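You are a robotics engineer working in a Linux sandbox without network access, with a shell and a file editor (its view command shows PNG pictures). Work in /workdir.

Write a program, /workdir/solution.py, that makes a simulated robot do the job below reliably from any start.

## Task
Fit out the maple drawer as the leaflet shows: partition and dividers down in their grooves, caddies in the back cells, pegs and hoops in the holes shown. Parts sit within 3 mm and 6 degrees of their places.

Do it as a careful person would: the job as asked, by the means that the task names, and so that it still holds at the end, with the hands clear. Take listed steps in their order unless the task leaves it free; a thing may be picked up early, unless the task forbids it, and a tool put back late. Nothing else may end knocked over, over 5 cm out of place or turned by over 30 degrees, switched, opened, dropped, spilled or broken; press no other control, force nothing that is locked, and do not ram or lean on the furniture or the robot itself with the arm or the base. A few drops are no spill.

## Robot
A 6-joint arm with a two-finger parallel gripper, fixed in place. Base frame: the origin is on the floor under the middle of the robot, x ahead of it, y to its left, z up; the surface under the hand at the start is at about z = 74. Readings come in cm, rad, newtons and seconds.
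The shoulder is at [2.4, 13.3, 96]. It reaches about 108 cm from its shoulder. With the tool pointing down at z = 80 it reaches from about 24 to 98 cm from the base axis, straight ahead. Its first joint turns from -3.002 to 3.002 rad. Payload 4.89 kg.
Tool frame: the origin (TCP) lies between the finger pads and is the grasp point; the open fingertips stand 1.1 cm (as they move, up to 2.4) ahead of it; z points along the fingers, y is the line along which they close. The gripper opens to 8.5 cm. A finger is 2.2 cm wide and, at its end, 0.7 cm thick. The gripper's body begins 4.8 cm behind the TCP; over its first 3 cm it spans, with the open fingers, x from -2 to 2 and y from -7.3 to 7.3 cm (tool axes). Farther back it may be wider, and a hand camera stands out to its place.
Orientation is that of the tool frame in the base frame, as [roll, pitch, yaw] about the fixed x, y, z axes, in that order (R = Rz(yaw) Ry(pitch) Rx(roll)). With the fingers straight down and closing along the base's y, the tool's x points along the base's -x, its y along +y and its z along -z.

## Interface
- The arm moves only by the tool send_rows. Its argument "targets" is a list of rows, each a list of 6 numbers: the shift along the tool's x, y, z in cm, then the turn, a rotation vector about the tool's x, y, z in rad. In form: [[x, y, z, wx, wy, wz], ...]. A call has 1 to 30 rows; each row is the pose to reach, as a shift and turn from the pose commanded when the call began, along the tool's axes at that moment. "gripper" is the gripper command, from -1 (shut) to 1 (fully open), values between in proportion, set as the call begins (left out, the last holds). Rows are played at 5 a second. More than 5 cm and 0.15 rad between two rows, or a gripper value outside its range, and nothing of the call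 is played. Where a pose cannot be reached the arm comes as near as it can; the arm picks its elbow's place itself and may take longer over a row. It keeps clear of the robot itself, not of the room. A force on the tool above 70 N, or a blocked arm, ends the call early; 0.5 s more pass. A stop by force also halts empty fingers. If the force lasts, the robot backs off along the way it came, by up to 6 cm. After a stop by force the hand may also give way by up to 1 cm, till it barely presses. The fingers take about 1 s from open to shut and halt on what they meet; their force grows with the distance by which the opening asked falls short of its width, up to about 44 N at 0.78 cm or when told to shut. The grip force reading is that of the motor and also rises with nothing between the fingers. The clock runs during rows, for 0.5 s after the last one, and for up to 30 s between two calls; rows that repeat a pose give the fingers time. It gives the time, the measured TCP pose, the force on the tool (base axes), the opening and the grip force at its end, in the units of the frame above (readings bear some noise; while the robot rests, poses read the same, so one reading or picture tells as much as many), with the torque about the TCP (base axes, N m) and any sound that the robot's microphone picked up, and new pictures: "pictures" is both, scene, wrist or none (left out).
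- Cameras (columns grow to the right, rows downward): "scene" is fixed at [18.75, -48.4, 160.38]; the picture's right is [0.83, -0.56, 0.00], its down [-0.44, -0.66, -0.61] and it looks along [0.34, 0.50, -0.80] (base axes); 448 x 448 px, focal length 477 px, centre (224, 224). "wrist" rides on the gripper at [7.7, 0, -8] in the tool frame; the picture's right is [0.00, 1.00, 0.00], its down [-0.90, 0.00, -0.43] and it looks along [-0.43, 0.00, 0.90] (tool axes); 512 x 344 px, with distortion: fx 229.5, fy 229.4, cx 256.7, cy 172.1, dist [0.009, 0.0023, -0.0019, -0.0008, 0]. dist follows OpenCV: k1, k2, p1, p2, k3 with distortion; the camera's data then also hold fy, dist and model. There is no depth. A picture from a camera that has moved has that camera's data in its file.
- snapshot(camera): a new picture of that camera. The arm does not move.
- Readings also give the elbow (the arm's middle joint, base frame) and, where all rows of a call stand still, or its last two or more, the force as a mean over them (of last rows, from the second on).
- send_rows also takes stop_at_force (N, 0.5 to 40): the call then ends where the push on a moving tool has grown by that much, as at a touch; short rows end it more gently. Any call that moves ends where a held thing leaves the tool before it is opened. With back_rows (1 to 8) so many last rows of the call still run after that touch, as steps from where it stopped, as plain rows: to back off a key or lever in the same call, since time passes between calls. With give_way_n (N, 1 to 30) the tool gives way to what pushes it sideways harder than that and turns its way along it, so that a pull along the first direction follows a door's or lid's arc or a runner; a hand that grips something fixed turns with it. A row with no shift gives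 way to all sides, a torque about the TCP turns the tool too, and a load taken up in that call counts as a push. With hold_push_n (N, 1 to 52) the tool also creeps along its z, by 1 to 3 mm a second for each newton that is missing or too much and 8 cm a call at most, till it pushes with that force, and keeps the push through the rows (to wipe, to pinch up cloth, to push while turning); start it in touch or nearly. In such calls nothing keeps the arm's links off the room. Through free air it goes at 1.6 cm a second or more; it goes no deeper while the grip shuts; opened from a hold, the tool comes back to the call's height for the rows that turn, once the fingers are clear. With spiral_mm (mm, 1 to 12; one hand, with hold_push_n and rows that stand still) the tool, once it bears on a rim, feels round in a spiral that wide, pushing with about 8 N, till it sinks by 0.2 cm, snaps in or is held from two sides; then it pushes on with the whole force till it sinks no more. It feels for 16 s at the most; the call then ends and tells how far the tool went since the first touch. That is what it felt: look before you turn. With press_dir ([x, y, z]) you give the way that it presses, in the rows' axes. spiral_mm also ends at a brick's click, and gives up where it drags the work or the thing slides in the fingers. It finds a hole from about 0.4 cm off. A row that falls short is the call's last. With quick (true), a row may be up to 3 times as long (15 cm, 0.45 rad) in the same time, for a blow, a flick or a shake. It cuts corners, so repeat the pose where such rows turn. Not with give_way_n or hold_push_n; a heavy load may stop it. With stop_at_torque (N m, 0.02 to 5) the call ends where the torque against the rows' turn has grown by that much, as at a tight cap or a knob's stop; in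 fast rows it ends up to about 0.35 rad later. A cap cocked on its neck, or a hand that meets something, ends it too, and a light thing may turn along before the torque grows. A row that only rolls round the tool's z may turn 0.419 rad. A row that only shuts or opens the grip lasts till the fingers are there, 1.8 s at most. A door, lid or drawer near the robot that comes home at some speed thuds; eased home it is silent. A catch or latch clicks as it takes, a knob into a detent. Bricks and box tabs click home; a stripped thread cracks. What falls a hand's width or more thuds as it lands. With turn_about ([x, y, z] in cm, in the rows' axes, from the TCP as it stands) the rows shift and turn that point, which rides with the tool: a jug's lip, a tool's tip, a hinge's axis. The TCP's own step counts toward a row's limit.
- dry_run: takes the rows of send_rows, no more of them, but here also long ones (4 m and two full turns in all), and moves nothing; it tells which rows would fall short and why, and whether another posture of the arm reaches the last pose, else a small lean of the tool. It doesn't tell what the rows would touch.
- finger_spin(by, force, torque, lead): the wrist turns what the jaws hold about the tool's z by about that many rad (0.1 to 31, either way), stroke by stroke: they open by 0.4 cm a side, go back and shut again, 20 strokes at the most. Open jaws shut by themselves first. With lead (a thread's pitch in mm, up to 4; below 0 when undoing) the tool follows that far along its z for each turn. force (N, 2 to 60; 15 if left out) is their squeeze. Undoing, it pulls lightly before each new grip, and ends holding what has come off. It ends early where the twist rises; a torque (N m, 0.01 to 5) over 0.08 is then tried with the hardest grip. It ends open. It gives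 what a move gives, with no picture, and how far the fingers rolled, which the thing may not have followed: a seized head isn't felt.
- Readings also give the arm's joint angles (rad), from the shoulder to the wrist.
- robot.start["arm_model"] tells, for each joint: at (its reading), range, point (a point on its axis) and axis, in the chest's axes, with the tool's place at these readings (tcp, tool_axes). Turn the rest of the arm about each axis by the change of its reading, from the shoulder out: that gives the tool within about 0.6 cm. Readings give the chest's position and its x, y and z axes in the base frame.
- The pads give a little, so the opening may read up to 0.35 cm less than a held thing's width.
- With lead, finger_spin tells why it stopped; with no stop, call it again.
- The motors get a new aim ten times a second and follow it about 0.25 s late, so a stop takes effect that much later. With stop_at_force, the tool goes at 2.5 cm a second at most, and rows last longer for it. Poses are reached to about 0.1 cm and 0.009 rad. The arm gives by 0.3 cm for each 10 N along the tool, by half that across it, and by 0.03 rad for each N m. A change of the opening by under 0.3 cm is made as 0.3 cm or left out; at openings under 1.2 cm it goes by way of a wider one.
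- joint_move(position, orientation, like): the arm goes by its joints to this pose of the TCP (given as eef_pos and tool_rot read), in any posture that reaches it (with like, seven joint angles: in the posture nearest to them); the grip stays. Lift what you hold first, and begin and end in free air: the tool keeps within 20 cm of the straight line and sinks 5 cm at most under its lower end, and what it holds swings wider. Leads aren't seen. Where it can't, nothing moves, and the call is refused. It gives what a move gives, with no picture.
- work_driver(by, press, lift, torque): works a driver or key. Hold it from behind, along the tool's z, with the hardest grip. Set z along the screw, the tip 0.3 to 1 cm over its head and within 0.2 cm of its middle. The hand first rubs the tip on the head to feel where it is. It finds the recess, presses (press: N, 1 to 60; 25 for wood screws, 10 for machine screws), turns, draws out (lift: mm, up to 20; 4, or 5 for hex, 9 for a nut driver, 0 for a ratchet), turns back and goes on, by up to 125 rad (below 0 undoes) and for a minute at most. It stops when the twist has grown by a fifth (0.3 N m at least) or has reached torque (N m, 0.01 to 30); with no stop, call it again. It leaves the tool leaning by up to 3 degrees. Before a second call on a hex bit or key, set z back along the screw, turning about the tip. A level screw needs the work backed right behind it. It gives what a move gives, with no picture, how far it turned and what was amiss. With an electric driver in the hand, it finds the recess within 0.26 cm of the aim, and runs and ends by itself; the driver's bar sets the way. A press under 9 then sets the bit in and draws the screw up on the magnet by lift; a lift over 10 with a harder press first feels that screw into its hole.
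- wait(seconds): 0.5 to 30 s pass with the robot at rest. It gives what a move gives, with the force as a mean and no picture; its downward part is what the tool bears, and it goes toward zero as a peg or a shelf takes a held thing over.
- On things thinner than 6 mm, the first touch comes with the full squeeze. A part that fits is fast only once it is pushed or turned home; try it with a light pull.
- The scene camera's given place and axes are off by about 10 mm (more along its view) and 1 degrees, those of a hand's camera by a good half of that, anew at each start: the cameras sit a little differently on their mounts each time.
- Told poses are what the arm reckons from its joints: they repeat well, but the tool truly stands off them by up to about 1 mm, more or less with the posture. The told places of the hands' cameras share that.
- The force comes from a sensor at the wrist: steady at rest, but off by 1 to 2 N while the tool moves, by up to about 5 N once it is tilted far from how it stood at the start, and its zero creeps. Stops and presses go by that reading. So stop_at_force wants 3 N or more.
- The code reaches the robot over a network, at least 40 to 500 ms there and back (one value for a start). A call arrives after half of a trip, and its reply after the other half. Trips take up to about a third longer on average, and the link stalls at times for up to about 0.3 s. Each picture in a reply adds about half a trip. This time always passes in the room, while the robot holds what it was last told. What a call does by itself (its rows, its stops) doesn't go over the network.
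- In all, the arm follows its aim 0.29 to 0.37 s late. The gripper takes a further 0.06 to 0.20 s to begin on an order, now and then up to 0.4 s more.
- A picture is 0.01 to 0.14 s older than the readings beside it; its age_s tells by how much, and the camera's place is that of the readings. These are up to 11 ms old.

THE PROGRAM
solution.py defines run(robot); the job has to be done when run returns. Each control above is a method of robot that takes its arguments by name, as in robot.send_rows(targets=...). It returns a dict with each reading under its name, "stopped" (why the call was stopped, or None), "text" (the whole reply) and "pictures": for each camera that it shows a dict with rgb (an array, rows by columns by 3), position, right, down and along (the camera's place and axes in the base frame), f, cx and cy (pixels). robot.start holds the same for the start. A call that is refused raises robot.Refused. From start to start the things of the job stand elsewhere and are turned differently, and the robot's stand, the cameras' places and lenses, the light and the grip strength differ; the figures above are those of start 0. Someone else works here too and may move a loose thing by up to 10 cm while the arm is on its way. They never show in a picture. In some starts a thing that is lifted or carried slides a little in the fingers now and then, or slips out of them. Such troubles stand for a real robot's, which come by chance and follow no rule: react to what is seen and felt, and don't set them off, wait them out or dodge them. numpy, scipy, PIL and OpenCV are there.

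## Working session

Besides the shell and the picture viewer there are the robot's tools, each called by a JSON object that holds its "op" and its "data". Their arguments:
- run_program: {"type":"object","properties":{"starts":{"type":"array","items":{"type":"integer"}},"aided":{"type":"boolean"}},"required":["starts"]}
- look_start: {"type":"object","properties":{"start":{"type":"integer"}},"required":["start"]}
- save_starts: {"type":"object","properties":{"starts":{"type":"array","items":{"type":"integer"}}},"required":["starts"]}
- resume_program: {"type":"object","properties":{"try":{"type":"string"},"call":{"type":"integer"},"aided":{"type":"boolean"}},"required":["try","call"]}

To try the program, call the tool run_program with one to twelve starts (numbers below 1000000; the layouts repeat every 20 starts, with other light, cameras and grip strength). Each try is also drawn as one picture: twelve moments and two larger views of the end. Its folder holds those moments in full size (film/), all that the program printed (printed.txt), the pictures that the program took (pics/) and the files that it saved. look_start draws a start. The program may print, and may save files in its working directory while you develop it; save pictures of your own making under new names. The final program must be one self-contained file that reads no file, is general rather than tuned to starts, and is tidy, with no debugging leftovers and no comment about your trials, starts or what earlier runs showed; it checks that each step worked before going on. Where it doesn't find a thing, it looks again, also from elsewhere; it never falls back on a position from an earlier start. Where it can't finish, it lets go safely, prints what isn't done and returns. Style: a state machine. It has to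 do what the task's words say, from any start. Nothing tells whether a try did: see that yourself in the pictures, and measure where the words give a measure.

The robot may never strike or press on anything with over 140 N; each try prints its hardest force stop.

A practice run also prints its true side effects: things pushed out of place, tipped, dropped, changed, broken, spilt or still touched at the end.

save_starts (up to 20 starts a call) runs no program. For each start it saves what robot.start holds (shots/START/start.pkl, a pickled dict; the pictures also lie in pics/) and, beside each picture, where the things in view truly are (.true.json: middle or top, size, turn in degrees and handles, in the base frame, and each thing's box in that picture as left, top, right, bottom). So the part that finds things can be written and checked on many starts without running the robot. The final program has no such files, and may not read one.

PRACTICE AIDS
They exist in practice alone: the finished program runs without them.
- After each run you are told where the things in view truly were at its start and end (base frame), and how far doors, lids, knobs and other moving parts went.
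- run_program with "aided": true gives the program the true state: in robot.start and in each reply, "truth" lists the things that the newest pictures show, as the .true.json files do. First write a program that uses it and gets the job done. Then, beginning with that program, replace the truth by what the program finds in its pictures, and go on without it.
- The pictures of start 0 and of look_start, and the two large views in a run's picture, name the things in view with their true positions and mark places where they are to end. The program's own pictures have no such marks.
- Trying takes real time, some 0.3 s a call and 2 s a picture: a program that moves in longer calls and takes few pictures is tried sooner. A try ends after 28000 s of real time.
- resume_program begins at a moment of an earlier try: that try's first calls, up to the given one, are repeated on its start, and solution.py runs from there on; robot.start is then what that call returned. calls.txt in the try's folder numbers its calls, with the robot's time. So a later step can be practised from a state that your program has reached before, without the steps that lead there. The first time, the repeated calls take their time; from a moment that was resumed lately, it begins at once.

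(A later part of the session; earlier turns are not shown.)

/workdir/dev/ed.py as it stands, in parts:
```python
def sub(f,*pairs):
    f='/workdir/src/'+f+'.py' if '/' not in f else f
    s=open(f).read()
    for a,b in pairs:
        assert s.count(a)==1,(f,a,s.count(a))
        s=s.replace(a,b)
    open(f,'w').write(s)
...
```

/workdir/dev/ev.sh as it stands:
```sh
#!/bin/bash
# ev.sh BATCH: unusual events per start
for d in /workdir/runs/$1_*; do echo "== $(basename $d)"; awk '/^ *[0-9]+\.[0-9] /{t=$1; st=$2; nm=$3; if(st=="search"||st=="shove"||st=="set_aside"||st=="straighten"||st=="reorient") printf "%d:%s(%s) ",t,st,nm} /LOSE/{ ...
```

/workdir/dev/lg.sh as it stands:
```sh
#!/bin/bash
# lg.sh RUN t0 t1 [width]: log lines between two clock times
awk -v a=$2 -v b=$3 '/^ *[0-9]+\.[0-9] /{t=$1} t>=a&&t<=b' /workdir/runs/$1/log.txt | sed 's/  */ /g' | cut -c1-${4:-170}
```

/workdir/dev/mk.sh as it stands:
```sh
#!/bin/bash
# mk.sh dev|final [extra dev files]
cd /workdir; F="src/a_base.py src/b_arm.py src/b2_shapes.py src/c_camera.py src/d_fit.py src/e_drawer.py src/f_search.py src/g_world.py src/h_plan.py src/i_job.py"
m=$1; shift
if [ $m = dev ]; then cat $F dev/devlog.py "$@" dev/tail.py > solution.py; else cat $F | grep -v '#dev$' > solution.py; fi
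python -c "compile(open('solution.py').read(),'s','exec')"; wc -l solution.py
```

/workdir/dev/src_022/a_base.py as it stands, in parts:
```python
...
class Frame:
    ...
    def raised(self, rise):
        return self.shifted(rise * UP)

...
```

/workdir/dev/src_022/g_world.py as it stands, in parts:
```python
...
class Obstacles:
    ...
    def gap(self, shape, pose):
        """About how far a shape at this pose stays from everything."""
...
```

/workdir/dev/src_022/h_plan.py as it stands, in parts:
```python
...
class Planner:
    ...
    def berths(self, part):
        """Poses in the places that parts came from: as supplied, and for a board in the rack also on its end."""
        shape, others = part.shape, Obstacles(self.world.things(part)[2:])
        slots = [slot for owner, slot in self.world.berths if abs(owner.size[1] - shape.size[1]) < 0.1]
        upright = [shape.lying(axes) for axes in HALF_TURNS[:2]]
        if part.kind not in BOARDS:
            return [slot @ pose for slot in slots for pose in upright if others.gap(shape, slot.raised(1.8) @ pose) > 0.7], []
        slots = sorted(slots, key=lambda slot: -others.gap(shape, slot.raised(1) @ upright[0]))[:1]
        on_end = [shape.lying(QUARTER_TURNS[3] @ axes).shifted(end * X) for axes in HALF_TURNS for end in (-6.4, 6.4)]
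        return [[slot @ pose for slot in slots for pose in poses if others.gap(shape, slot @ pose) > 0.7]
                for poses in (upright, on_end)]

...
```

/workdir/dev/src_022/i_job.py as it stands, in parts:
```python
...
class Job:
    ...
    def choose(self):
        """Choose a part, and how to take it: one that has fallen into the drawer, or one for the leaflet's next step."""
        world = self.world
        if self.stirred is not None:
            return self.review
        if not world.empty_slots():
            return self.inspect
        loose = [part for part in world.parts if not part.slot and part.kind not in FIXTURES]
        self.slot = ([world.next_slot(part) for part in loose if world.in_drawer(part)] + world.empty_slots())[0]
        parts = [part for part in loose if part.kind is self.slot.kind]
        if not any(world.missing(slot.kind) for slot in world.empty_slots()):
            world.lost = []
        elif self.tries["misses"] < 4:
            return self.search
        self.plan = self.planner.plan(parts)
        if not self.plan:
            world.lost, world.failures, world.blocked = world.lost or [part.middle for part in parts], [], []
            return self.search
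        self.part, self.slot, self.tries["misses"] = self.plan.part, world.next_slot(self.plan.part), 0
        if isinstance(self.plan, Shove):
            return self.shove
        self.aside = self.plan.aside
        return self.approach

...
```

```bash
cd /workdir/dev; export OMP_NUM_THREADS=1 OPENBLAS_NUM_THREADS=1; sed -n 100,117p ../src/c_camera.py; cat ed.py; (timeout 500 python rp.py 1 "range(0,40,4)" > o1.txt 2>&1 &); timeout 500 python rp.py 1 "range(41,81,4)" > o2.txt 2>&1; sleep 5; cut -c1-220 o1.txt o2.txt
```

```text
    """The centres of small dark spots on a lighter ground."""
    grey = rgb.astype(np.float32).mean(2)
    disc = cv2.getStructuringElement(cv2.MORPH_ELLIPSE, (21, 21))
    depth = 1 - grey / np.maximum(cv2.morphologyEx(cv2.GaussianBlur(grey, (0, 0), 1.0), cv2.MORPH_CLOSE, disc), 1)
    labels, _ = ndimage.label(depth > 0.25)
    spots = []
    for rows, columns in ndimage.find_objects(labels):
        top, bottom, left, right = rows.start - 2, rows.stop + 2, columns.start - 2, columns.stop + 2
        if min(top, left) < 0 or bottom > grey.shape[0] or right > grey.shape[1] or max(bottom - top, right - left) > 26:
            continue
        patch = depth[top:bottom, left:right]
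        weight = np.clip((patch - 0.15) / max(0.7 * patch.max() - 0.15, 0.05), 0, 1)
        if max(weight[0].max(), weight[-1].max(), weight[:, 0].max(), weight[:, -1].max()) > 0.3:
            continue
        ys, xs = np.mgrid[top:bottom, left:right]
        spots.append([np.average(xs, weights=weight), np.average(ys, weights=weight)])
    return np.array(spots).reshape(-1, 2)

def sub(f,*pairs):
    f='/workdir/src/'+f+'.py' if '/' not in f else f
    s=open(f).read()
    for a,b in pairs:
        assert s.count(a)==1,(f,a,s.count(a))
        s=s.replace(a,b)
    open(f,'w').write(s)
def cut(f,a,b,new):
    f='/workdir/src/'+f+'.py' if '/' not in f else f
    s=open(f).read(); assert s.count(a)==1,(a,s.count(a)); i=s.index(a); j=s.index(b,i+1) if b else len(s)
    open(f,'w').write(s[:i]+new+s[j:])
ok  0 t40 5 caddy [ 9.4 14.5  7.5] [-0.7  0.4  0.6] | direct w1.2 c2.1 0.65>0.30 t0
ok  4 t40 7 caddy [2.1 4.2 2.6] [-1.  0. -0.] | aside w1.2 c1.2 0.00>0.00 [ -7.3 -43.9   0.4] [-1.  0.  0.] | direct w1.2 c4.9 0.72>0.85 t2
ok  8 t40 9 hoop [ 7.1 -8.9  3.1] [-0.1 -0.6  0.8] | direct w0.6 c7.1 0.06>0.70 t1
ok  12 t40 11 peg [-6.2  7.1  1. ] [-1.  0. -0.] | shove[ 1. -2.] [-5.6  5.6  1. ] [-1. -0. -0.] | aside w2.0 c5.3 0.00>0.00 [ 27.6 -20.9  -1.3] [-1.  0.  0.] | direct w2.0 c8.0 0.62>0.95 t51
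ok  16 t40 13 peg [  8.3 -12.3  -1.2] [-1. -0. -0.] | aside w7.2 c6.4 0.26>0.00 [ -7.3 -43.9  -1.3] [-1. -0.  0.] | direct w2.0 c8.5 0.62>0.95 t20
ok  20 t41 5 caddy [ -8.  -16.    1.2] [-1.   0.2 -0. ] | direct w1.2 c4.8 0.78>0.85 t0
ok  24 t41 7 caddy [ 8.5 26.4  2.7] [-0.  0.  1.] | seated t0
ok  28 t41 9 hoop [  7.9 -17.6  -0.3] [ 0.1 -1.   0.1] | aside w0.6 c4.1 0.18>0.00 [ -1.5 -43.9  -1.5] [ 0. -1.  0.] | aside w0.6 c10.5 0.62>0.95 [  2.5 -24.    2.8] [0. 0. 1.] | direct w1.4 c0.5 0.00>0.00 t9
ok  32 t41 11 peg [24.  -6.6 -1.2] [-1. -0. -0.] | aside w7.2 c5.1 0.00>0.00 [ 18.5 -43.9  -1.3] [-1.  0.  0.] | direct w2.0 c8.7 0.62>0.95 t20
ok  36 t41 13 peg [21.5 -8.4 -1.2] [-1.  0. -0.] | aside w2.0 c2.9 0.00>0.00 [ 18.5 -43.9  -1.3] [-1.  0.  0.] | direct w2.0 c8.3 0.62>0.95 t20
ok  41 t42 5 caddy [-10.3 -17.6   1.5] [-0.  0.  1.] | direct w1.2 c0.3 0.00>0.00 t0
ok  45 t42 7 caddy [9.6 1.5 2.8] [-0.  -0.8 -0.7] | aside w3.8 c9.0 0.85>1.07 [ -5.5 -44.5   0.4] [-1. -0.  0.] | direct w1.2 c5.3 0.72>0.85 t2
ok  49 t42 9 hoop [  7.1 -22.3   0. ] [-0. -1. -0.] | direct w0.6 c13.5 0.53>1.05 t1
ok  53 t42 11 peg [-6.4 -6.7  1. ] [-1.  0. -0.] | aside w2.0 c6.8 0.25>0.25 [-10.4 -18.5  -1.3] [-1.  0.  0.] | direct w2.0 c8.2 0.62>0.95 t21
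ok  57 t42 13 peg [-10.3   5.7   2.1] [-0.9  0.   0.5] | <peg>aside w2.0 c1.0 0.00>0.00 [-10.4 -18.5   1.4] [0. 0. 1.] | aside w2.0 c6.6 0.34>0.25 [-11.1  62.5  -1.3] [-1.  0.  0.] | direct w2.0 c8.3 0.62>0.95 t75
ok  61 t43 5 caddy [ -7.4 -14.6   1.5] [-0.  0.  1.] | direct w1.2 c0.4 0.00>0.00 t0
ok  65 t43 7 caddy [ 11.3 -25.7  10.9] [-0.2 -0.2  1. ] | direct w1.2 c0.5 0.26>0.00 t0
ok  69 t43 9 hoop [ 10.6 -23.2   0. ] [-0.  1. -0.] | aside w0.6 c10.7 0.53>1.05 [  4.2 -23.3   2.8] [ 0. -0.  1.] | direct w1.4 c0.5 0.00>0.00 t1
ok  73 t43 11 peg [3.5 3.5 1. ] [-1. -0. -0.] | <hoop>aside w1.4 c0.7 0.00>0.00 [ 14.2 -23.4   2.8] [0. 0. 1.] | <hoop>aside w1.4 c0.5 0.00>0.00 [  9.2 -23.4   2.8] [0. 0. 1.] | aside w2.0 c3.4 0.00>0.00 [-6.3 63.8 -1.3]
ok  77 t43 13 peg [-5.6 -0.3  1. ] [-1.  0.  0.] | aside w2.0 c3.3 0.00>0.00 [-6.3 63.8 -1.3] [-1.  0.  0.] | direct w2.0 c9.7 0.47>1.10 t23
```

```bash
cd /workdir/dev; cat > e.py <<'EOF'
from ed import *
sub('c_camera',("""        if min(top, left) < 0 or bottom > grey.shape[0] or right > grey.shape[1] or max(bottom - top, right - left) > 26:
            continue
        patch = depth[top:bottom, left:right]
""","""        patch = depth[top:bottom, left:right]
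        if min(top, left) < 0 or patch.shape != (bottom - top, right - left) or max(patch.shape) > 26:
            continue
"""))
sub('h_plan',("""            return [slot @ pose for slot in slots for pose in upright if others.gap(shape, slot.raised(1.8) @ pose) > 0.7], []
""","""            poses = [slot @ pose for slot in slots for pose in upright]
            return [pose for pose in poses if others.gap(shape, pose.raised(1.8)) > 0.7], []
"""))
sub('i_job',("Choose a part, and how to take it: one that has fallen into the drawer, or one for the leaflet's next step.","Choose a part and a way to take it: one that has fallen into the drawer, or one for the next step."))
EOF
python e.py; cd ..; dev/mk.sh dev
```

```text
2173 solution.py
```

{"op": "run_program", "data": {"starts": [150,151,152,153,154,155,156,157,158,159,160,161], "aided": false}}

```text
start 150: the program ran to its end; ended at 727 s after 354 calls; force stops 0; side effects: none; picture: runs/022_start150/film.png
truly, at the start (base frame, cm): maple drawer box middle [56.6, 10.0, 78.3], turned -90.0 degrees; grooved partition middle [57.5, 36.1, 77.8], turned 0.0 degrees; long divider middle [57.5, 40.3, 77.6], turned 0.0 degrees; cross divider middle [57.5, 48.7, 77.6], turned 0.0 degrees; long divider middle [57.5, 44.5, 77.6], turned 0.0 degrees; cross divider middle [57.5, 52.9, 77.6], turned 0.0 degrees; plate peg middle [47.3, -41.3, 77.7], turned -63.0 degrees; plate peg middle [78.5, -1.1, 77.7], turned -115.0 degrees; plate peg middle [80.4, -27.0, 77.7], turned -55.0 degrees; plate peg middle [78.8, -10.2, 77.7], turned 153.0 degrees; lid hoop middle [61.0, -24.0, 79.1], turned -90.0 degrees; lid hoop middle [66.0, -24.0, 79.1], turned -90.0 degrees; lid hoop middle [71.0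, -24.0, 79.1], turned -90.0 degrees; lift-out caddy middle [45.2, -16.5, 77.7], turned -90.0 degrees; lift-out caddy middle [42.9, -26.6, 77.7], turned -105.0 degrees; lift-out caddy middle [60.1, -43.9, 77.7], turned -65.0 degrees
truly, at the end (base frame, cm): maple drawer box middle [56.6, 10.0, 78.3], turned -90.0 degrees; grooved partition middle [58.6, 9.6, 78.2], turned 0.0 degrees; long divider middle [58.6, 16.5, 78.0], turned 0.0 degrees; cross divider middle [63.0, 19.7, 78.0], turned 90.0 degrees; long divider middle [58.5, 22.9, 78.0], turned 0.0 degrees; cross divider middle [54.2, 19.7, 78.0], turned -90.0 degrees; plate peg middle [48.5, -2.2, 79.0], turned -28.0 degrees; plate peg middle [56.5, 6.4, 79.0], turned -164.0 degrees; plate peg middle [48.5, 6.4, 79.0], turned -38.0 degrees; plate peg middle [56.5, -2.2, 79.0], turned -143.0 degrees; lid hoop middle [64.5, 0.0, 79.8], turned -90.0 degrees; lid hoop middle [68.5, 0.0, 79.8], turned -90.0 degrees; lid hoop middle [60.5, 0.0, 79.8], turned -90.0 degrees; lift-out caddy middle [67.2, 13.1, 78.9], turned -90.0 degrees; lift-out caddy middle [67.2, 19.6, 78.9], turned -90.0 degrees; lift-out caddy middle [67.2, 26.1, 78.9], turned -90.0 degrees
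All parts sit in their places.

start 151: the program ran to its end; ended at 825 s after 452 calls; force stops 0; side effects: none; picture: runs/022_start151/film.png
truly, at the start (base frame, cm): maple drawer box middle [60.8, 4.7, 78.3], turned -90.0 degrees; grooved partition middle [62.5, 31.1, 77.8], turned 0.0 degrees; long divider middle [62.5, 35.3, 77.6], turned 0.0 degrees; cross divider middle [62.5, 43.7, 77.6], turned 0.0 degrees; long divider middle [62.5, 39.5, 77.6], turned 0.0 degrees; cross divider middle [62.5, 47.9, 77.6], turned 0.0 degrees; plate peg middle [53.3, -48.0, 77.7], turned -179.0 degrees; plate peg middle [91.6, -27.0, 77.7], turned 52.0 degrees; plate peg middle [56.4, -43.4, 77.7], turned 103.0 degrees; plate peg middle [70.9, -44.2, 77.7], turned 106.0 degrees; lid hoop middle [66.0, -29.0, 79.1], turned -90.0 degrees; lid hoop middle [71.0, -29.0, 79.1], turned -90.0 degrees; lid hoop middle [76.0, -29.0, 79.1], turned -90.0 degrees; lift-out caddy middle [50.0, -22.1, 77.7], turned -81.0 degrees; lift-out caddy middle [48.0, -30.5, 77.7], turned 75.0 degrees; lift-out caddy middle [45.8, -40.2, 77.7], turned 147.0 degrees
truly, at the end (base frame, cm): maple drawer box middle [60.8, 4.7, 78.3], turned -90.0 degrees; grooved partition middle [62.7, 4.3, 78.2], turned 0.0 degrees; long divider middle [62.8, 11.2, 78.0], turned 0.0 degrees; cross divider middle [67.2, 14.3, 78.0], turned 90.0 degrees; long divider middle [62.8, 17.6, 78.0], turned 0.0 degrees; cross divider middle [58.4, 14.3, 78.0], turned 90.0 degrees; plate peg middle [52.7, 1.2, 79.0], turned -149.0 degrees; plate peg middle [60.7, 1.1, 79.0], turned 4.0 degrees; plate peg middle [52.6, -7.5, 79.0], turned -64.0 degrees; plate peg middle [60.6,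 -7.5, 79.0], turned 164.0 degrees; lid hoop middle [68.6, -5.4, 79.8], turned -90.0 degrees; lid hoop middle [72.7, -5.4, 79.8], turned -91.0 degrees; lid hoop middle [64.6, -5.4, 79.8], turned -90.0 degrees; lift-out caddy middle [71.4, 7.7, 78.9], turned -91.0 degrees; lift-out caddy middle [71.4, 14.2, 78.9], turned 90.0 degrees; lift-out caddy middle [71.6, 20.8, 78.9], turned 90.0 degrees
All parts sit in their places.

start 152: the program ran to its end; ended at 535 s after 323 calls; force stops 0; side effects: none; picture: runs/022_start152/film.png
truly, at the start (base frame, cm): maple drawer box middle [59.6, 20.6, 78.3], turned -89.0 degrees; grooved partition middle [62.5, 46.1, 77.8], turned 0.0 degrees; long divider middle [62.5, 50.3, 77.6], turned 0.0 degrees; cross divider middle [62.5, 58.7, 77.6], turned 0.0 degrees; long divider middle [62.5, 54.5, 77.6], turned 0.0 degrees; cross divider middle [62.5, 62.9, 77.6], turned 0.0 degrees; plate peg middle [44.8, -5.5, 77.7], turned 86.0 degrees; plate peg middle [84.5, -14.3, 77.7], turned 34.0 degrees; plate peg middle [56.0, -16.0, 77.7], turned -169.0 degrees; plate peg middle [63.0, -28.7, 77.7], turned 20.0 degrees; lid hoop middle [66.0, -14.0, 79.1], turned -90.0 degrees; lid hoop middle [71.0, -14.0, 79.1], turned -90.0 degrees; lid hoop middle [76.0, -14.0, 79.1], turned -90.0 degrees; lift-out caddy middle [52.4, -7.4, 77.7], turned -86.0 degrees; lift-out caddy middle [47.2, -21.9, 77.7], turned 101.0 degrees; lift-out caddy middle [54.8, -33.4, 77.7], turned -149.0 degrees
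truly, at the end (base frame, cm): maple drawer box middle [59.6, 20.6, 78.3], turned -89.0 degrees; grooved partition middle [61.5, 20.3, 78.2], turned 1.0 degrees; long divider middle [61.4, 27.2, 78.0], turned 1.0 degrees; cross divider middle [65.7, 30.5, 78.0], turned 91.0 degrees; long divider middle [61.3, 33.6, 78.0], turned 1.0 degrees; cross divider middle [56.9, 30.2, 78.0], turned 91.0 degrees; plate peg middle [59.6, 17.0, 79.0], turned 134.0 degrees; plate peg middle [51.6, 16.9, 79.0], turned 38.0 degrees; plate peg middle [59.8, 8.4, 79.0], turned -164.0 degrees; plate peg middle [51.8, 8.3, 79.0], turned 53.0 degrees; lid hoop middle [67.7, 10.8, 79.8], turned -89.0 degrees; lid hoop middle [71.8, 10.8, 79.8], turned -89.0 degrees; lid hoop middle [63.7, 10.7, 79.8], turned -89.0 degrees; lift-out caddy middle [70.1, 24.0, 78.9], turned -89.0 degrees; lift-out caddy middle [69.9, 30.5, 78.9], turned 91.0 degrees; lift-out caddy middle [69.9, 36.9, 78.9], turned -89.0 degrees
All parts sit in their places.

start 153: the program ran to its end; ended at 1019 s after 452 calls; force stops 0; side effects: none; picture: runs/022_start153/film.png
truly, at the start (base frame, cm): maple drawer box middle [64.7, 10.1, 78.3], turned -92.0 degrees; grooved partition middle [67.5, 36.1, 77.8], turned 0.0 degrees; long divider middle [67.5, 40.3, 77.6], turned 0.0 degrees; cross divider middle [67.5, 48.7, 77.6], turned 0.0 degrees; long divider middle [67.5, 44.5, 77.6], turned 0.0 degrees; cross divider middle [67.5, 52.9, 77.6], turned 0.0 degrees; plate peg middle [52.4, -34.0, 77.7], turned 161.0 degrees; plate peg middle [57.3, -33.9, 77.7], turned 57.0 degrees; plate peg middle [52.1, -38.8, 77.7], turned 133.0 degrees; plate peg middle [61.4, -43.1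, 77.7], turned 38.0 degrees; lid hoop middle [71.0, -24.0, 79.1], turned -90.0 degrees; lid hoop middle [76.0, -24.0, 79.1], turned -90.0 degrees; lid hoop middle [81.0, -24.0, 79.1], turned -90.0 degrees; lift-out caddy middle [55.0, -17.5, 77.7], turned -95.0 degrees; lift-out caddy middle [55.2, -24.8, 77.7], turned -90.0 degrees; lift-out caddy middle [86.8, -38.2, 77.7], turned 138.0 degrees
truly, at the end (base frame, cm): maple drawer box middle [64.7, 10.1, 78.3], turned -92.0 degrees; grooved partition middle [66.8, 9.6, 78.2], turned -2.0 degrees; long divider middle [67.0, 16.5, 78.0], turned -2.0 degrees; cross divider middle [71.5, 19.5, 78.0], turned 88.0 degrees; long divider middle [67.2, 22.9, 78.0], turned -2.0 degrees; cross divider middle [62.7, 19.9, 78.0], turned 88.0 degrees; plate peg middle [64.1, -2.2, 79.0], turned -86.0 degrees; plate peg middle [64.5, 6.5, 79.0], turned -7.0 degrees; plate peg middle [56.5, 6.8, 79.0], turned 169.0 degrees; plate peg middle [56.2, -1.8, 79.0], turned 58.0 degrees; lid hoop middle [72.2, -0.3, 79.8], turned -92.0 degrees; lid hoop middle [76.2, -0.5, 79.8], turned -92.0 degrees; lid hoop middle [68.2, -0.1, 79.8], turned -92.0 degrees; lift-out caddy middle [75.5, 12.6, 78.9], turned -92.0 degrees; lift-out caddy middle [75.7, 19.3, 78.9], turned -92.0 degrees; lift-out caddy middle [76.1, 25.8, 78.9], turned 88.0 degrees
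All parts sit in their places.

start 154: the program ran to its end; ended at 621 s after 313 calls; force stops 0; side effects: none; picture: runs/022_start154/film.png
truly, at the start (base frame, cm): maple drawer box middle [61.5, 14.7, 78.3], turned -87.0 degrees; grooved partition middle [67.5, 41.1, 77.8], turned 0.0 degrees; long divider middle [67.5, 45.3, 77.6], turned 0.0 degrees; cross divider middle [67.5, 53.7, 77.6], turned 0.0 degrees; long divider middle [67.5, 49.5, 77.6], turned 0.0 degrees; cross divider middle [67.5, 57.9, 77.6], turned 0.0 degrees; plate peg middle [49.9, -20.5, 77.7], turned -124.0 degrees; plate peg middle [57.7, -19.7, 77.7], turned 123.0 degrees; plate peg middle [58.8, -15.3, 77.7], turned 83.0 degrees; plate peg middle [54.8, -14.9, 77.7], turned -41.0 degrees; lid hoop middle [71.0, -19.0, 79.1], turned -90.0 degrees; lid hoop middle [76.0, -19.0, 79.1], turned -90.0 degrees; lid hoop middle [81.0, -19.0, 79.1], turned -90.0 degrees; lift-out caddy middle [53.5, -39.9, 77.7], turned -151.0 degrees; lift-out caddy middle [64.2, -36.1, 77.7], turned 33.0 degrees; lift-out caddy middle [53.3, -27.8, 77.7], turned 0.0 degrees
truly, at the end (base frame, cm): maple drawer box middle [61.5, 14.7, 78.3], turned -87.0 degrees; grooved partition middle [63.5, 14.4, 78.2], turned 3.0 degrees; long divider middle [62.9, 27.7, 78.0], turned 3.0 degrees; cross divider middle [67.4, 24.7, 78.0], turned 93.0 degrees; long divider middle [63.1, 21.3, 78.0], turned 3.0 degrees; cross divider middle [58.6, 24.3, 78.0], turned 93.0 degrees; plate peg middle [53.9, 2.2, 79.0], turned -96.0 degrees; plate peg middle [53.5, 10.8, 79.0], turned 138.0 degrees; plate peg middle [61.5, 11.2, 79.0], turned 129.0 degrees; plate peg middle [61.9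, 2.6, 79.0], turned 29.0 degrees; lid hoop middle [69.8, 5.1, 79.8], turned -87.0 degrees; lid hoop middle [73.8, 5.2, 79.8], turned -87.0 degrees; lid hoop middle [65.8, 4.9, 79.8], turned -87.0 degrees; lift-out caddy middle [71.3, 31.4, 78.9], turned -87.0 degrees; lift-out caddy middle [71.6, 24.9, 78.9], turned 92.0 degrees; lift-out caddy middle [71.8, 18.4, 78.9], turned -87.0 degrees
All parts sit in their places.

start 155: the program ran to its end; ended at 603 s after 241 calls; force stops 0; side effects: none; picture: runs/022_start155/film.png
truly, at the start (base frame, cm): maple drawer box middle [61.0, 20.0, 78.3], turned -86.0 degrees; grooved partition middle [62.5, 46.1, 77.8], turned 0.0 degrees; long divider middle [62.5, 50.3, 77.6], turned 0.0 degrees; cross divider middle [62.5, 58.7, 77.6], turned 0.0 degrees; long divider middle [62.5, 54.5, 77.6], turned 0.0 degrees; cross divider middle [62.5, 62.9, 77.6], turned 0.0 degrees; plate peg middle [49.4, -28.4, 77.7], turned 84.0 degrees; plate peg middle [82.0, -5.8, 77.7], turned -4.0 degrees; plate peg middle [56.8, -13.4, 77.7], turned 123.0 degrees; plate peg middle [66.7, -27.5, 75.0], turned 151.0 degrees; lid hoop middle [66.0, -14.0, 79.1], turned -90.0 degrees; lid hoop middle [71.0, -14.0, 79.1], turned -90.0 degrees; lid hoop middle [76.0, -14.0, 79.1], turned -90.0 degrees; lift-out caddy middle [89.9, -6.4, 77.7], turned 15.0 degrees; lift-out caddy middle [46.3, -14.4, 77.7], turned -90.0 degrees; lift-out caddy middle [68.0, -33.2, 77.7], turned -53.0 degrees
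truly, at the end (base frame, cm): maple drawer box middle [61.0, 20.0, 78.3], turned -86.0 degrees; grooved partition middle [63.0, 19.8, 78.2], turned 4.0 degrees; long divider middle [62.6, 26.6, 78.0], turned 4.0 degrees; cross divider middle [62.5, 58.7, 77.6], turned 0.0 degrees; long divider middle [62.3, 41.9, 76.8], turned 2.0 degrees; cross divider middle [62.5, 62.9, 77.6], turned 0.0 degrees; plate peg middle [49.4, -28.4, 77.7], turned 84.0 degrees; plate peg middle [82.0, -5.8, 77.7], turned -4.0 degrees; plate peg middle [56.8, -13.4, 77.7], turned 123.0 degrees; plate peg middle [66.7, -27.5, 75.0], turned 151.0 degrees; lid hoop middle [66.0, -14.0, 79.1], turned -90.0 degrees; lid hoop middle [71.0, -14.0, 79.1], turned -90.0 degrees; lid hoop middle [76.0, -14.0, 79.1], turned -90.0 degrees; lift-out caddy middle [89.9, -6.4, 77.7], turned 15.0 degrees; lift-out caddy middle [46.3, -14.4, 77.7], turned -90.0 degrees; lift-out caddy middle [68.0, -33.2, 77.7], turned -53.0 degrees
Stopped: could not find a long divider that can be taken. Not in place: 1 x long divider, 2 x cross divider, 3 x caddy, 3 x hoop, 4 x peg

start 156: the program ran to its end; ended at 966 s after 449 calls; force stops 0; side effects: none; picture: runs/022_start156/film.png
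truly, at the start (base frame, cm): maple drawer box middle [56.9, 4.9, 78.3], turned -92.0 degrees; grooved partition middle [57.5, 31.1, 77.8], turned 0.0 degrees; long divider middle [57.5, 35.3, 77.6], turned 0.0 degrees; cross divider middle [57.5, 43.7, 77.6], turned 0.0 degrees; long divider middle [57.5, 39.5, 77.6], turned 0.0 degrees; cross divider middle [57.5, 47.9, 77.6], turned 0.0 degrees; plate peg middle [36.7, -10.4, 77.7], turned -41.0 degrees; plate peg middle [84.9, -25.0, 77.7], turned -84.0 degrees; plate peg middle [76.5, 2.4, 77.7], turned -109.0 degrees; plate peg middle [78.8, -19.5, 77.7], turned 5.0 degrees; lid hoop middle [61.0, -29.0, 79.1], turned -90.0 degrees; lid hoop middle [66.0, -29.0, 79.1], turned -90.0 degrees; lid hoop middle [71.0, -29.0, 79.1], turned -90.0 degrees; lift-out caddy middle [44.1, -23.1, 77.7], turned -86.0 degrees; lift-out caddy middle [45.2, -31.8, 77.7], turned 73.0 degrees; lift-out caddy middle [48.4, -41.8, 77.7], turned -118.0 degrees
truly, at the end (base frame, cm): maple drawer box middle [56.9, 4.9, 78.3], turned -92.0 degrees; grooved partition middle [58.8, 4.5, 78.2], turned -2.0 degrees; long divider middle [59.1, 11.3, 78.0], turned -2.0 degrees; cross divider middle [63.6, 14.4, 78.0], turned 88.0 degrees; long divider middle [59.3, 17.7, 78.0], turned -2.0 degrees; cross divider middle [54.8, 14.7, 78.0], turned -92.0 degrees; plate peg middle [56.3, -7.3, 79.0], turned -35.0 degrees; plate peg middle [48.3, -7.0, 79.0], turned -80.0 degrees; plate peg middle [56.6, 1.3, 79.0], turned -43.0 degrees; plate peg middle [48.6, 1.7, 79.0], turned 16.0 degrees; lid hoop middle [64.6, -5.7, 80.3], turned -91.0 degrees; lid hoop middle [68.4, -5.6, 79.8], turned -92.0 degrees; lid hoop middle [60.4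, -5.3, 79.8], turned -92.0 degrees; lift-out caddy middle [67.4, 7.6, 78.9], turned -92.0 degrees; lift-out caddy middle [67.8, 14.1, 78.9], turned 88.0 degrees; lift-out caddy middle [68.0, 20.6, 78.9], turned -92.0 degrees
All parts sit in their places.

start 157: the program ran to its end; ended at 703 s after 361 calls; force stops 0; side effects: none; picture: runs/022_start157/film.png
truly, at the start (base frame, cm): maple drawer box middle [53.2, 9.8, 78.3], turned -91.0 degrees; grooved partition middle [52.5, 36.1, 77.8], turned 0.0 degrees; long divider middle [52.5, 40.3, 77.6], turned 0.0 degrees; cross divider middle [52.5, 48.7, 77.6], turned 0.0 degrees; long divider middle [52.5, 44.5, 77.6], turned 0.0 degrees; cross divider middle [52.5, 52.9, 77.6], turned 0.0 degrees; plate peg middle [73.8, -23.3, 77.7], turned -75.0 degrees; plate peg middle [36.8, -15.6, 77.7], turned -174.0 degrees; plate peg middle [42.0, -15.1, 77.7], turned 165.0 degrees; plate peg middle [46.8, -18.6, 77.7], turned 38.0 degrees; lid hoop middle [56.0, -24.0, 79.1], turned -90.0 degrees; lid hoop middle [61.0, -24.0, 79.1], turned -90.0 degrees; lid hoop middle [66.0, -24.0, 79.1], turned -90.0 degrees; lift-out caddy middle [38.1, -34.2, 77.7], turned -73.0 degrees; lift-out caddy middle [37.4, -24.7, 77.7], turned -108.0 degrees; lift-out caddy middle [60.8, -41.1, 77.7], turned -124.0 degrees
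truly, at the end (base frame, cm): maple drawer box middle [53.2, 9.8, 78.3], turned -91.0 degrees; grooved partition middle [55.1, 9.4, 78.2], turned -1.0 degrees; long divider middle [55.2, 16.3, 78.0], turned -1.0 degrees; cross divider middle [59.7, 19.4, 78.0], turned 89.0 degrees; long divider middle [55.4, 22.7, 78.0], turned -1.0 degrees; cross divider middle [50.9, 19.6, 78.0], turned 89.0 degrees; plate peg middle [44.9, -2.2, 79.0], turned -54.0 degrees; plate peg middle [45.0, 6.4, 79.0], turned -174.0 degrees; plate peg middle [53.1, 6.2, 79.0], turned 132.0 degrees; plate peg middle [52.9, -2.4, 79.0], turned 102.0 degrees; lid hoop middle [56.9, -0.2, 79.8], turned -91.0 degrees; lid hoop middle [60.9, -0.3, 79.8], turned -91.0 degrees; lid hoop middle [64.9, -0.4, 79.8], turned -91.0 degrees; lift-out caddy middle [63.9, 12.8, 78.9], turned -91.0 degrees; lift-out caddy middle [64.0, 19.2, 78.9], turned -91.0 degrees; lift-out caddy middle [64.1, 25.8, 78.9], turned -91.0 degrees
All parts sit in their places.

start 158: the program ran to its end; ended at 796 s after 391 calls; force stops 0; side effects: none; picture: runs/022_start158/film.png
truly, at the start (base frame, cm): maple drawer box middle [71.6, 5.0, 78.3], turned -90.0 degrees; grooved partition middle [72.5, 31.1, 77.8], turned 0.0 degrees; long divider middle [72.5, 35.3, 77.6], turned 0.0 degrees; cross divider middle [72.5, 43.7, 77.6], turned 0.0 degrees; long divider middle [72.5, 39.5, 77.6], turned 0.0 degrees; cross divider middle [72.5, 47.9, 77.6], turned 0.0 degrees; plate peg middle [91.3, 11.8, 77.7], turned 116.0 degrees; plate peg middle [52.3, -9.7, 77.7], turned -150.0 degrees; plate peg middle [72.8, -45.1, 77.7], turned 149.0 degrees; plate peg middle [54.7, -41.3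, 77.7], turned 134.0 degrees; lid hoop middle [76.0, -29.0, 79.1], turned -90.0 degrees; lid hoop middle [81.0, -29.0, 79.1], turned -90.0 degrees; lid hoop middle [86.0, -29.0, 79.1], turned -90.0 degrees; lift-out caddy middle [59.2, -21.1, 77.7], turned -85.0 degrees; lift-out caddy middle [60.6, -29.9, 77.7], turned -10.0 degrees; lift-out caddy middle [63.5, -42.8, 77.7], turned -78.0 degrees
truly, at the end (base frame, cm): maple drawer box middle [71.6, 5.0, 78.3], turned -90.0 degrees; grooved partition middle [73.5, 4.6, 78.2], turned 0.0 degrees; long divider middle [73.5, 11.5, 78.0], turned 0.0 degrees; cross divider middle [77.9, 14.7, 78.0], turned 90.0 degrees; long divider middle [73.5, 17.9, 78.0], turned 0.0 degrees; cross divider middle [69.1, 14.7, 78.0], turned 90.0 degrees; plate peg middle [71.5, -7.1, 79.0], turned 104.0 degrees; plate peg middle [71.5, 1.5, 79.0], turned -74.0 degrees; plate peg middle [63.5, -7.2, 79.0], turned -169.0 degrees; plate peg middle [63.5, 1.4, 79.0], turned 168.0 degrees; lid hoop middle [75.5, -5.0, 79.8], turned -90.0 degrees; lid hoop middle [79.5, -5.0, 79.8], turned -90.0 degrees; lid hoop middle [83.5, -5.1, 79.8], turned -90.0 degrees; lift-out caddy middle [82.1, 8.2, 78.9], turned -90.0 degrees; lift-out caddy middle [82.2, 14.8, 78.9], turned -90.0 degrees; lift-out caddy middle [82.2, 21.2, 78.9], turned -90.0 degrees
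All parts sit in their places.

start 159: the program ran to its end; ended at 548 s after 324 calls; force stops 0; side effects: none; picture: runs/022_start159/film.png
truly, at the start (base frame, cm): maple drawer box middle [50.5, 10.4, 78.3], turned -90.0 degrees; grooved partition middle [52.5, 36.1, 77.8], turned 0.0 degrees; long divider middle [52.5, 40.3, 77.6], turned 0.0 degrees; cross divider middle [52.5, 48.7, 77.6], turned 0.0 degrees; long divider middle [52.5, 44.5, 77.6], turned 0.0 degrees; cross divider middle [52.5, 52.9, 77.6], turned 0.0 degrees; plate peg middle [72.0, 5.3, 77.7], turned -151.0 degrees; plate peg middle [42.4, -18.6, 77.7], turned 60.0 degrees; plate peg middle [40.0, -24.7, 77.7], turned 149.0 degrees; plate peg middle [34.3, -27.8, 77.7], turned -132.0 degrees; lid hoop middle [56.0, -24.0, 79.1], turned -90.0 degrees; lid hoop middle [61.0, -24.0, 79.1], turned -90.0 degrees; lid hoop middle [66.0, -24.0, 79.1], turned -90.0 degrees; lift-out caddy middle [36.7, -17.0, 77.7], turned 2.0 degrees; lift-out caddy middle [38.8, -34.9, 77.7], turned 93.0 degrees; lift-out caddy middle [58.5, -41.3, 77.7], turned -51.0 degrees
truly, at the end (base frame, cm): maple drawer box middle [50.5, 10.4, 78.3], turned -90.0 degrees; grooved partition middle [52.4, 10.0, 78.2], turned 0.0 degrees; long divider middle [52.4, 16.9, 78.0], turned 0.0 degrees; cross divider middle [56.8, 20.0, 78.0], turned 90.0 degrees; long divider middle [52.4, 23.3, 78.0], turned 0.0 degrees; cross divider middle [48.0, 20.1, 78.0], turned 90.0 degrees; plate peg middle [50.4, 6.8, 79.0], turned 170.0 degrees; plate peg middle [50.4, -1.8, 79.0], turned 123.0 degrees; plate peg middle [42.4, 6.8, 79.0], turned -173.0 degrees; plate peg middle [42.4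, -1.8, 79.0], turned -99.0 degrees; lid hoop middle [58.4, 0.3, 79.8], turned -90.0 degrees; lid hoop middle [62.4, 0.3, 79.8], turned -90.0 degrees; lid hoop middle [54.4, 0.3, 79.8], turned -90.0 degrees; lift-out caddy middle [61.0, 13.5, 78.9], turned 90.0 degrees; lift-out caddy middle [61.1, 20.0, 78.9], turned 90.0 degrees; lift-out caddy middle [61.0, 26.5, 78.9], turned -90.0 degrees
All parts sit in their places.

start 160: the program ran to its end; ended at 622 s after 318 calls; force stops 0; side effects: none; picture: runs/022_start160/film.png
truly, at the start (base frame, cm): maple drawer box middle [51.6, 15.0, 78.3], turned -90.0 degrees; grooved partition middle [52.5, 41.1, 77.8], turned 0.0 degrees; long divider middle [52.5, 45.3, 77.6], turned 0.0 degrees; cross divider middle [52.5, 53.7, 77.6], turned 0.0 degrees; long divider middle [52.5, 49.5, 77.6], turned 0.0 degrees; cross divider middle [52.5, 57.9, 77.6], turned 0.0 degrees; plate peg middle [32.7, 2.1, 77.7], turned -155.0 degrees; plate peg middle [74.6, -25.9, 77.7], turned 91.0 degrees; plate peg middle [69.8, -18.7, 77.7], turned -12.0 degrees; plate peg middle [57.9, -33.3, 75.0], turned -1.0 degrees; lid hoop middle [56.0, -19.0, 79.1], turned -90.0 degrees; lid hoop middle [61.0, -19.0, 79.1], turned -90.0 degrees; lid hoop middle [66.0, -19.0, 79.1], turned -90.0 degrees; lift-out caddy middle [37.9, -11.4, 77.7], turned -95.0 degrees; lift-out caddy middle [41.4, -18.9, 77.7], turned -89.0 degrees; lift-out caddy middle [42.2, -30.1, 77.7], turned -111.0 degrees
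truly, at the end (base frame, cm): maple drawer box middle [51.6, 15.0, 78.3], turned -90.0 degrees; grooved partition middle [53.6, 14.6, 78.2], turned 0.0 degrees; long divider middle [53.5, 21.5, 78.0], turned 0.0 degrees; cross divider middle [57.9, 24.7, 78.0], turned 90.0 degrees; long divider middle [53.5, 27.9, 78.0], turned 0.0 degrees; cross divider middle [49.2, 24.7, 78.0], turned -90.0 degrees; plate peg middle [51.5, 11.4, 79.0], turned -64.0 degrees; plate peg middle [43.5, 2.8, 79.0], turned 130.0 degrees; plate peg middle [51.5, 2.8, 79.0], turned -15.0 degrees; plate peg middle [43.5, 11.4, 79.0], turned -168.0 degrees; lid hoop middle [55.5, 4.9, 79.8], turned -90.0 degrees; lid hoop middle [59.5, 4.9, 79.8], turned -90.0 degrees; lid hoop middle [63.5, 5.0, 79.8], turned -90.0 degrees; lift-out caddy middle [62.3, 18.1, 78.9], turned -90.0 degrees; lift-out caddy middle [62.1, 24.7, 78.9], turned -90.0 degrees; lift-out caddy middle [62.1, 31.2, 78.9], turned -90.0 degrees
All parts sit in their places.

start 161: the program ran to its end; ended at 908 s after 496 calls; force stops 0; side effects: none; picture: runs/022_start161/film.png
truly, at the start (base frame, cm): maple drawer box middle [51.6, 15.0, 78.3], turned -90.0 degrees; grooved partition middle [52.5, 41.1, 77.8], turned 0.0 degrees; long divider middle [52.5, 45.3, 77.6], turned 0.0 degrees; cross divider middle [52.5, 53.7, 77.6], turned 0.0 degrees; long divider middle [52.5, 49.5, 77.6], turned 0.0 degrees; cross divider middle [52.5, 57.9, 77.6], turned 0.0 degrees; plate peg middle [73.1, -14.5, 77.7], turned -115.0 degrees; plate peg middle [74.1, 2.4, 77.7], turned 128.0 degrees; plate peg middle [74.2, -5.2, 77.7], turned 55.0 degrees; plate peg middle [72.8, -10.2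, 77.7], turned -120.0 degrees; lid hoop middle [56.0, -19.0, 79.1], turned -90.0 degrees; lid hoop middle [61.0, -19.0, 79.1], turned -90.0 degrees; lid hoop middle [66.0, -19.0, 79.1], turned -90.0 degrees; lift-out caddy middle [56.3, -36.3, 77.7], turned -122.0 degrees; lift-out caddy middle [40.9, -16.7, 77.7], turned -99.0 degrees; lift-out caddy middle [37.7, -28.9, 77.7], turned 9.0 degrees
truly, at the end (base frame, cm): maple drawer box middle [51.6, 15.0, 78.3], turned -90.0 degrees; grooved partition middle [53.5, 14.7, 78.2], turned 0.0 degrees; long divider middle [53.6, 21.5, 78.0], turned 0.0 degrees; cross divider middle [57.9, 24.7, 78.0], turned -90.0 degrees; long divider middle [53.6, 27.9, 78.0], turned 0.0 degrees; cross divider middle [49.1, 24.8, 78.0], turned 90.0 degrees; plate peg middle [43.5, 2.8, 79.0], turned -105.0 degrees; plate peg middle [51.5, 11.4, 79.0], turned -174.0 degrees; plate peg middle [51.5, 2.9, 79.0], turned 44.0 degrees; plate peg middle [43.5, 11.5, 79.0], turned -66.0 degrees; lid hoop middle [55.5, 5.0, 79.8], turned -90.0 degrees; lid hoop middle [59.5, 4.9, 79.8], turned -90.0 degrees; lid hoop middle [63.5, 5.0, 79.8], turned -90.0 degrees; lift-out caddy middle [62.2, 31.2, 78.9], turned -90.0 degrees; lift-out caddy middle [62.2, 18.2, 78.9], turned -90.0 degrees; lift-out caddy middle [62.1, 24.7, 78.9], turned -90.0 degrees
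All parts sit in their places.
```

```bash
cd /workdir; dev/ev.sh 022
```

```text
== 022_start150
[LOSE in carry slip] 226:search(cross) 282:set_aside(cross) 
== 022_start151
99:straighten(partition) [LOSE in release] 509:search(peg) 618:set_aside(peg) 
== 022_start152
98:straighten(partition) 
== 022_start153
[LOSE in release] 757:search(peg) 897:set_aside(peg) 
== 022_start154
[LOSE in carry slip] 97:search(partition) 
== 022_start155
[LOSE in carry slip] 161:search(long) 182:search(long) 207:search(long) 245:search(long) 272:search(long) 293:search(long) 315:search(long) 354:search(long) 380:search(long) 402:search(long) 424:search(long) 463:search(long) 490:search(long) 511:search(long) 533:search(long) 572:search(long) 598:search(long) GIVEUP 
== 022_start156
118:straighten(partition) [LOSE in carry slip] 171:search(long) 256:straighten(long) [LOSE in carry slip] 340:search(cross) 401:set_aside(cross) [LOSE in set_aside] 437:search(cross) 
== 022_start157
[LOSE in insert] 115:search(partition) [LOSE in carry slip] 284:search(caddy) [LOSE in carry slip] 319:search(caddy) 
== 022_start158
[LOSE in grasp] 244:search(caddy) [LOSE in carry slip] 338:search(caddy) 384:set_aside(caddy) 
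== 022_start159
178:straighten(cross) 199:straighten(cross) 
== 022_start160
[LOSE in carry slip] 227:search(cross) 
== 022_start161
105:straighten(partition) 129:straighten(partition) 153:straighten(partition) 165:set_aside(partition) 229:straighten(partition) 254:straighten(partition) 377:straighten(cross) 404:straighten(cross) 426:straighten(cross) 438:set_aside(cross) 498:straighten(cross) [LOSE in grasp] 595:search(caddy) 
```

```bash
cd /workdir; dev/lg.sh 022_start155 140 260 200 | grep -v "drawer edges\|sits\| or sup\|track board\|track leaflet" | head -70
```

```text
 141.5 centre long divider [62.53 26.63 80.79] w 0.81
 centre 0.03
 141.5 release long divider [62.53 26.63 80.79] w 0.81
 146.1 choose long divider [62.49 26.63 88.23] w 1.79
 chose 0
 chose 1 [62.55 54.48 77.59] [0. 0. 1.] True
 146.1 approach long divider [62.49 26.63 88.23] w 1.79
 plan cost 0.26 grip [ 0. 0. -0.01] lean 0.00 open 2.8 roll 0.59
 track long sup 0.87 col 0.96 n 208 step [-0.08 0.03 0. ] 0.002 err [0. 0. 0.]
 150.5 grasp long divider [62.52 54.49 86.92] w 2.73
 at pick [-0.01 -0.02 0.03 0.71 -1.22 -1.5 ] 
 track long sup 0.77 col 0.81 n 183 step [-0. 0.01 -0. ] 0.003 err [0. 0. 0.]
 closed 0.81 step [-0.01 -0.02 0.03 0. -0. -0. ]
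 157.8 carry long divider [62.45 54.52 80.42] w 0.81
 LOSE [62.16 33.07 90.68] stopped in row 9: the held thing left the tool; the commanded pose is now the measured one thud
 161.7 search long divider [62.16 33.07 90.68] w 0.0
 find long False 0.77,0.86/0.0*
 182.8 choose long divider [66.22 36.21 98.93] w 0.0
 chose 0
 chose 1 [62.3 41.89 76.76] [0. 0.01 1. ] False
 chose 2 [62.3 41.89 76.76] [0. 0.01 1. ] False
 chose 3 [62.3 41.89 76.76] [0. 0.01 1. ] False
 chose 4 [62.3 41.89 76.76] [0. 0.01 1. ] False
 chose 5 [62.3 41.89 76.76] [0. 0.01 1. ] False
 chose 6 [62.3 41.89 76.76] [0. 0.01 1. ] False
 chose 7 [62.3 41.89 76.76] [0. 0.01 1. ] False
 182.8 search long divider [66.22 36.21 98.93] w 0.0
 track cross sup 0.82 col 0.85 n 410 step [-0. 0.04 -0.05] 0.003 err [0. 0. 0.]
 track long sup 0.78 col 0.74 n 1029 step [-0. -0.01 -0.03] 0.006 err [0. 0. 0.]
 207.4 choose long divider [62.62 42.77 93.4 ] w 0.0
 chose 0
 chose 1 [62.3 41.9 76.73] [-0. -0. 1.] False
 chose 2 [62.3 41.9 76.73] [-0. -0. 1.] False
 chose 3 [62.3 41.9 76.73] [-0. -0. 1.] False
 chose 4 [62.3 41.9 76.73] [-0. -0. 1.] False
 chose 5 [62.3 41.9 76.73] [-0. -0. 1.] False
 chose 6 [62.3 41.9 76.73] [-0. -0. 1.] False
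 chose 7 [62.3 41.9 76.73] [-0. -0. 1.] False
 207.4 search long divider [62.62 42.77 93.4 ] w 0.0
 track cross sup 0.76 col 0.72 n 441 step [ 0. -0.01 0.01] 0.003 err [0. 0. 0.]
 track cross sup 0.66 col 0.77 n 379 step [-0.01 -0.01 -0. ] 0.001 err [0. 0. 0.]
 track caddy sup 0.72 col 0.87 n 1317 step [ 0. -0.02 -0.04] 0.005 err [0. 0. 0.]
 track caddy sup 0.67 col 0.68 n 1729 step [ 0.02 -0.01 -0.04] 0.004 err [0. 0. 0.]
 track caddy sup 0.68 col 0.60 n 1739 step [ 0. 0.01 -0. ] 0.003 err [0. 0. 0.]
 track hoop sup 0.67 col 0.89 n 1180 step [ 0.02 0. -0.01] 0.003 err [0. 0. 0.]
 track hoop sup 0.67 col 0.86 n 1319 step [ 0.01 0.01 -0.02] 0.004 err [0. 0. 0.]
 track hoop sup 0.64 col 0.86 n 1239 step [-0.01 0.04 -0.01] 0.001 err [0. 0. 0.]
 track peg sup 0.86 col 0.83 n 293 step [-0. -0.02 -0. ] 0.001 err [0. 0. 0.]
 track peg sup 0.76 col 0.89 n 427 step [-0.01 0.01 -0.01] 0.001 err [0. 0. 0.]
 track peg sup 0.74 col 0.87 n 371 step [-0. -0.02 -0.01] 0.001 err [0. 0. 0.]
 track peg sup 0.60 col 0.80 n 399 step [-0.03 0.06 -0.02] 0.007 err [0. 0. 0.]
 track long sup 0.66 col 0.84 n 596 step [-0. -0. 0.01] 0.003 err [0. 0. 0.]
 245.8 choose long divider [ 50.36 57.16 108.05] w 0.0
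 chose 0
 chose 1 [62.3 41.91 76.74] [-0. -0. 1.] False
 chose 2 [62.3 41.91 76.74] [-0. -0. 1.] False
 chose 3 [62.3 41.91 76.74] [-0. -0. 1.] False
 chose 4 [62.3 41.91 76.74] [-0. -0. 1.] False
 chose 5 [62.3 41.91 76.74] [-0. -0. 1.] False
 chose 6 [62.3 41.91 76.74] [-0. -0. 1.] False
 chose 7 [62.3 41.91 76.74] [-0. -0. 1.] False
 245.8 search long divider [ 50.36 57.16 108.05] w 0.0
```

```bash
cd /workdir; grep -n "choose\|inspect" runs/022_start156/log.txt | grep "hoop\|inspect" | cut -c1-100; cat dev/v8.py dev/vw.py
```

```text
352: 666.0 choose hoop [69.06 -5.38 91.56] w 2.41
405: 742.1 choose hoop [64.63 -6.51 92.21] w 2.41
459: 813.3 choose hoop [60.35 -5.5  92.04] w 2.41
562: 942.4 inspect peg [48.33 -6.99 90.47] w 2.97
from vw import *
run=sys.argv[1]; ts=[float(t) for t in sys.argv[2:]]
Vs,D=views(run)
print([(round(v.t),v.tag[:2]) for v in Vs if min(ts)-5<v.t<max(ts)+5])
sheet([overlay(at(run,t),[],sc=1,text='%.0f %s'%(at(run,t).t,at(run,t).tag),gain=1.3) for t in ts],2)
from lib import *
import functools
@functools.lru_cache(None)
def views(run):
    C=load(run); lens=Lens(); Vs=[]; last=C[0][2]
    for i,(n,k,r,t) in enumerate(C):
        if n=='send_rows' and 'clock' in r: last=r
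        if 'wrist' in (r.get('pictures') or {}) and n!='start':
            v=View({**last,**r},lens); v.i,v.tag,v.t,v.truth=i,t,last['clock'],r.get('truth'); Vs.append(v)
    D=calibrate([v for v in Vs if v.tag in ('survey','calib')],lens)
    return Vs,D
def at(run,t):
    Vs,D=views(run); return min(Vs,key=lambda v:abs(v.t-t))
def filled(D,n=15):
    W=World(); W.drawer=D
    for s in SLOTS[:n]:
        p=Part(s.kind,D@s.pose); p.slot=s; W.parts.append(p)
    return W
```

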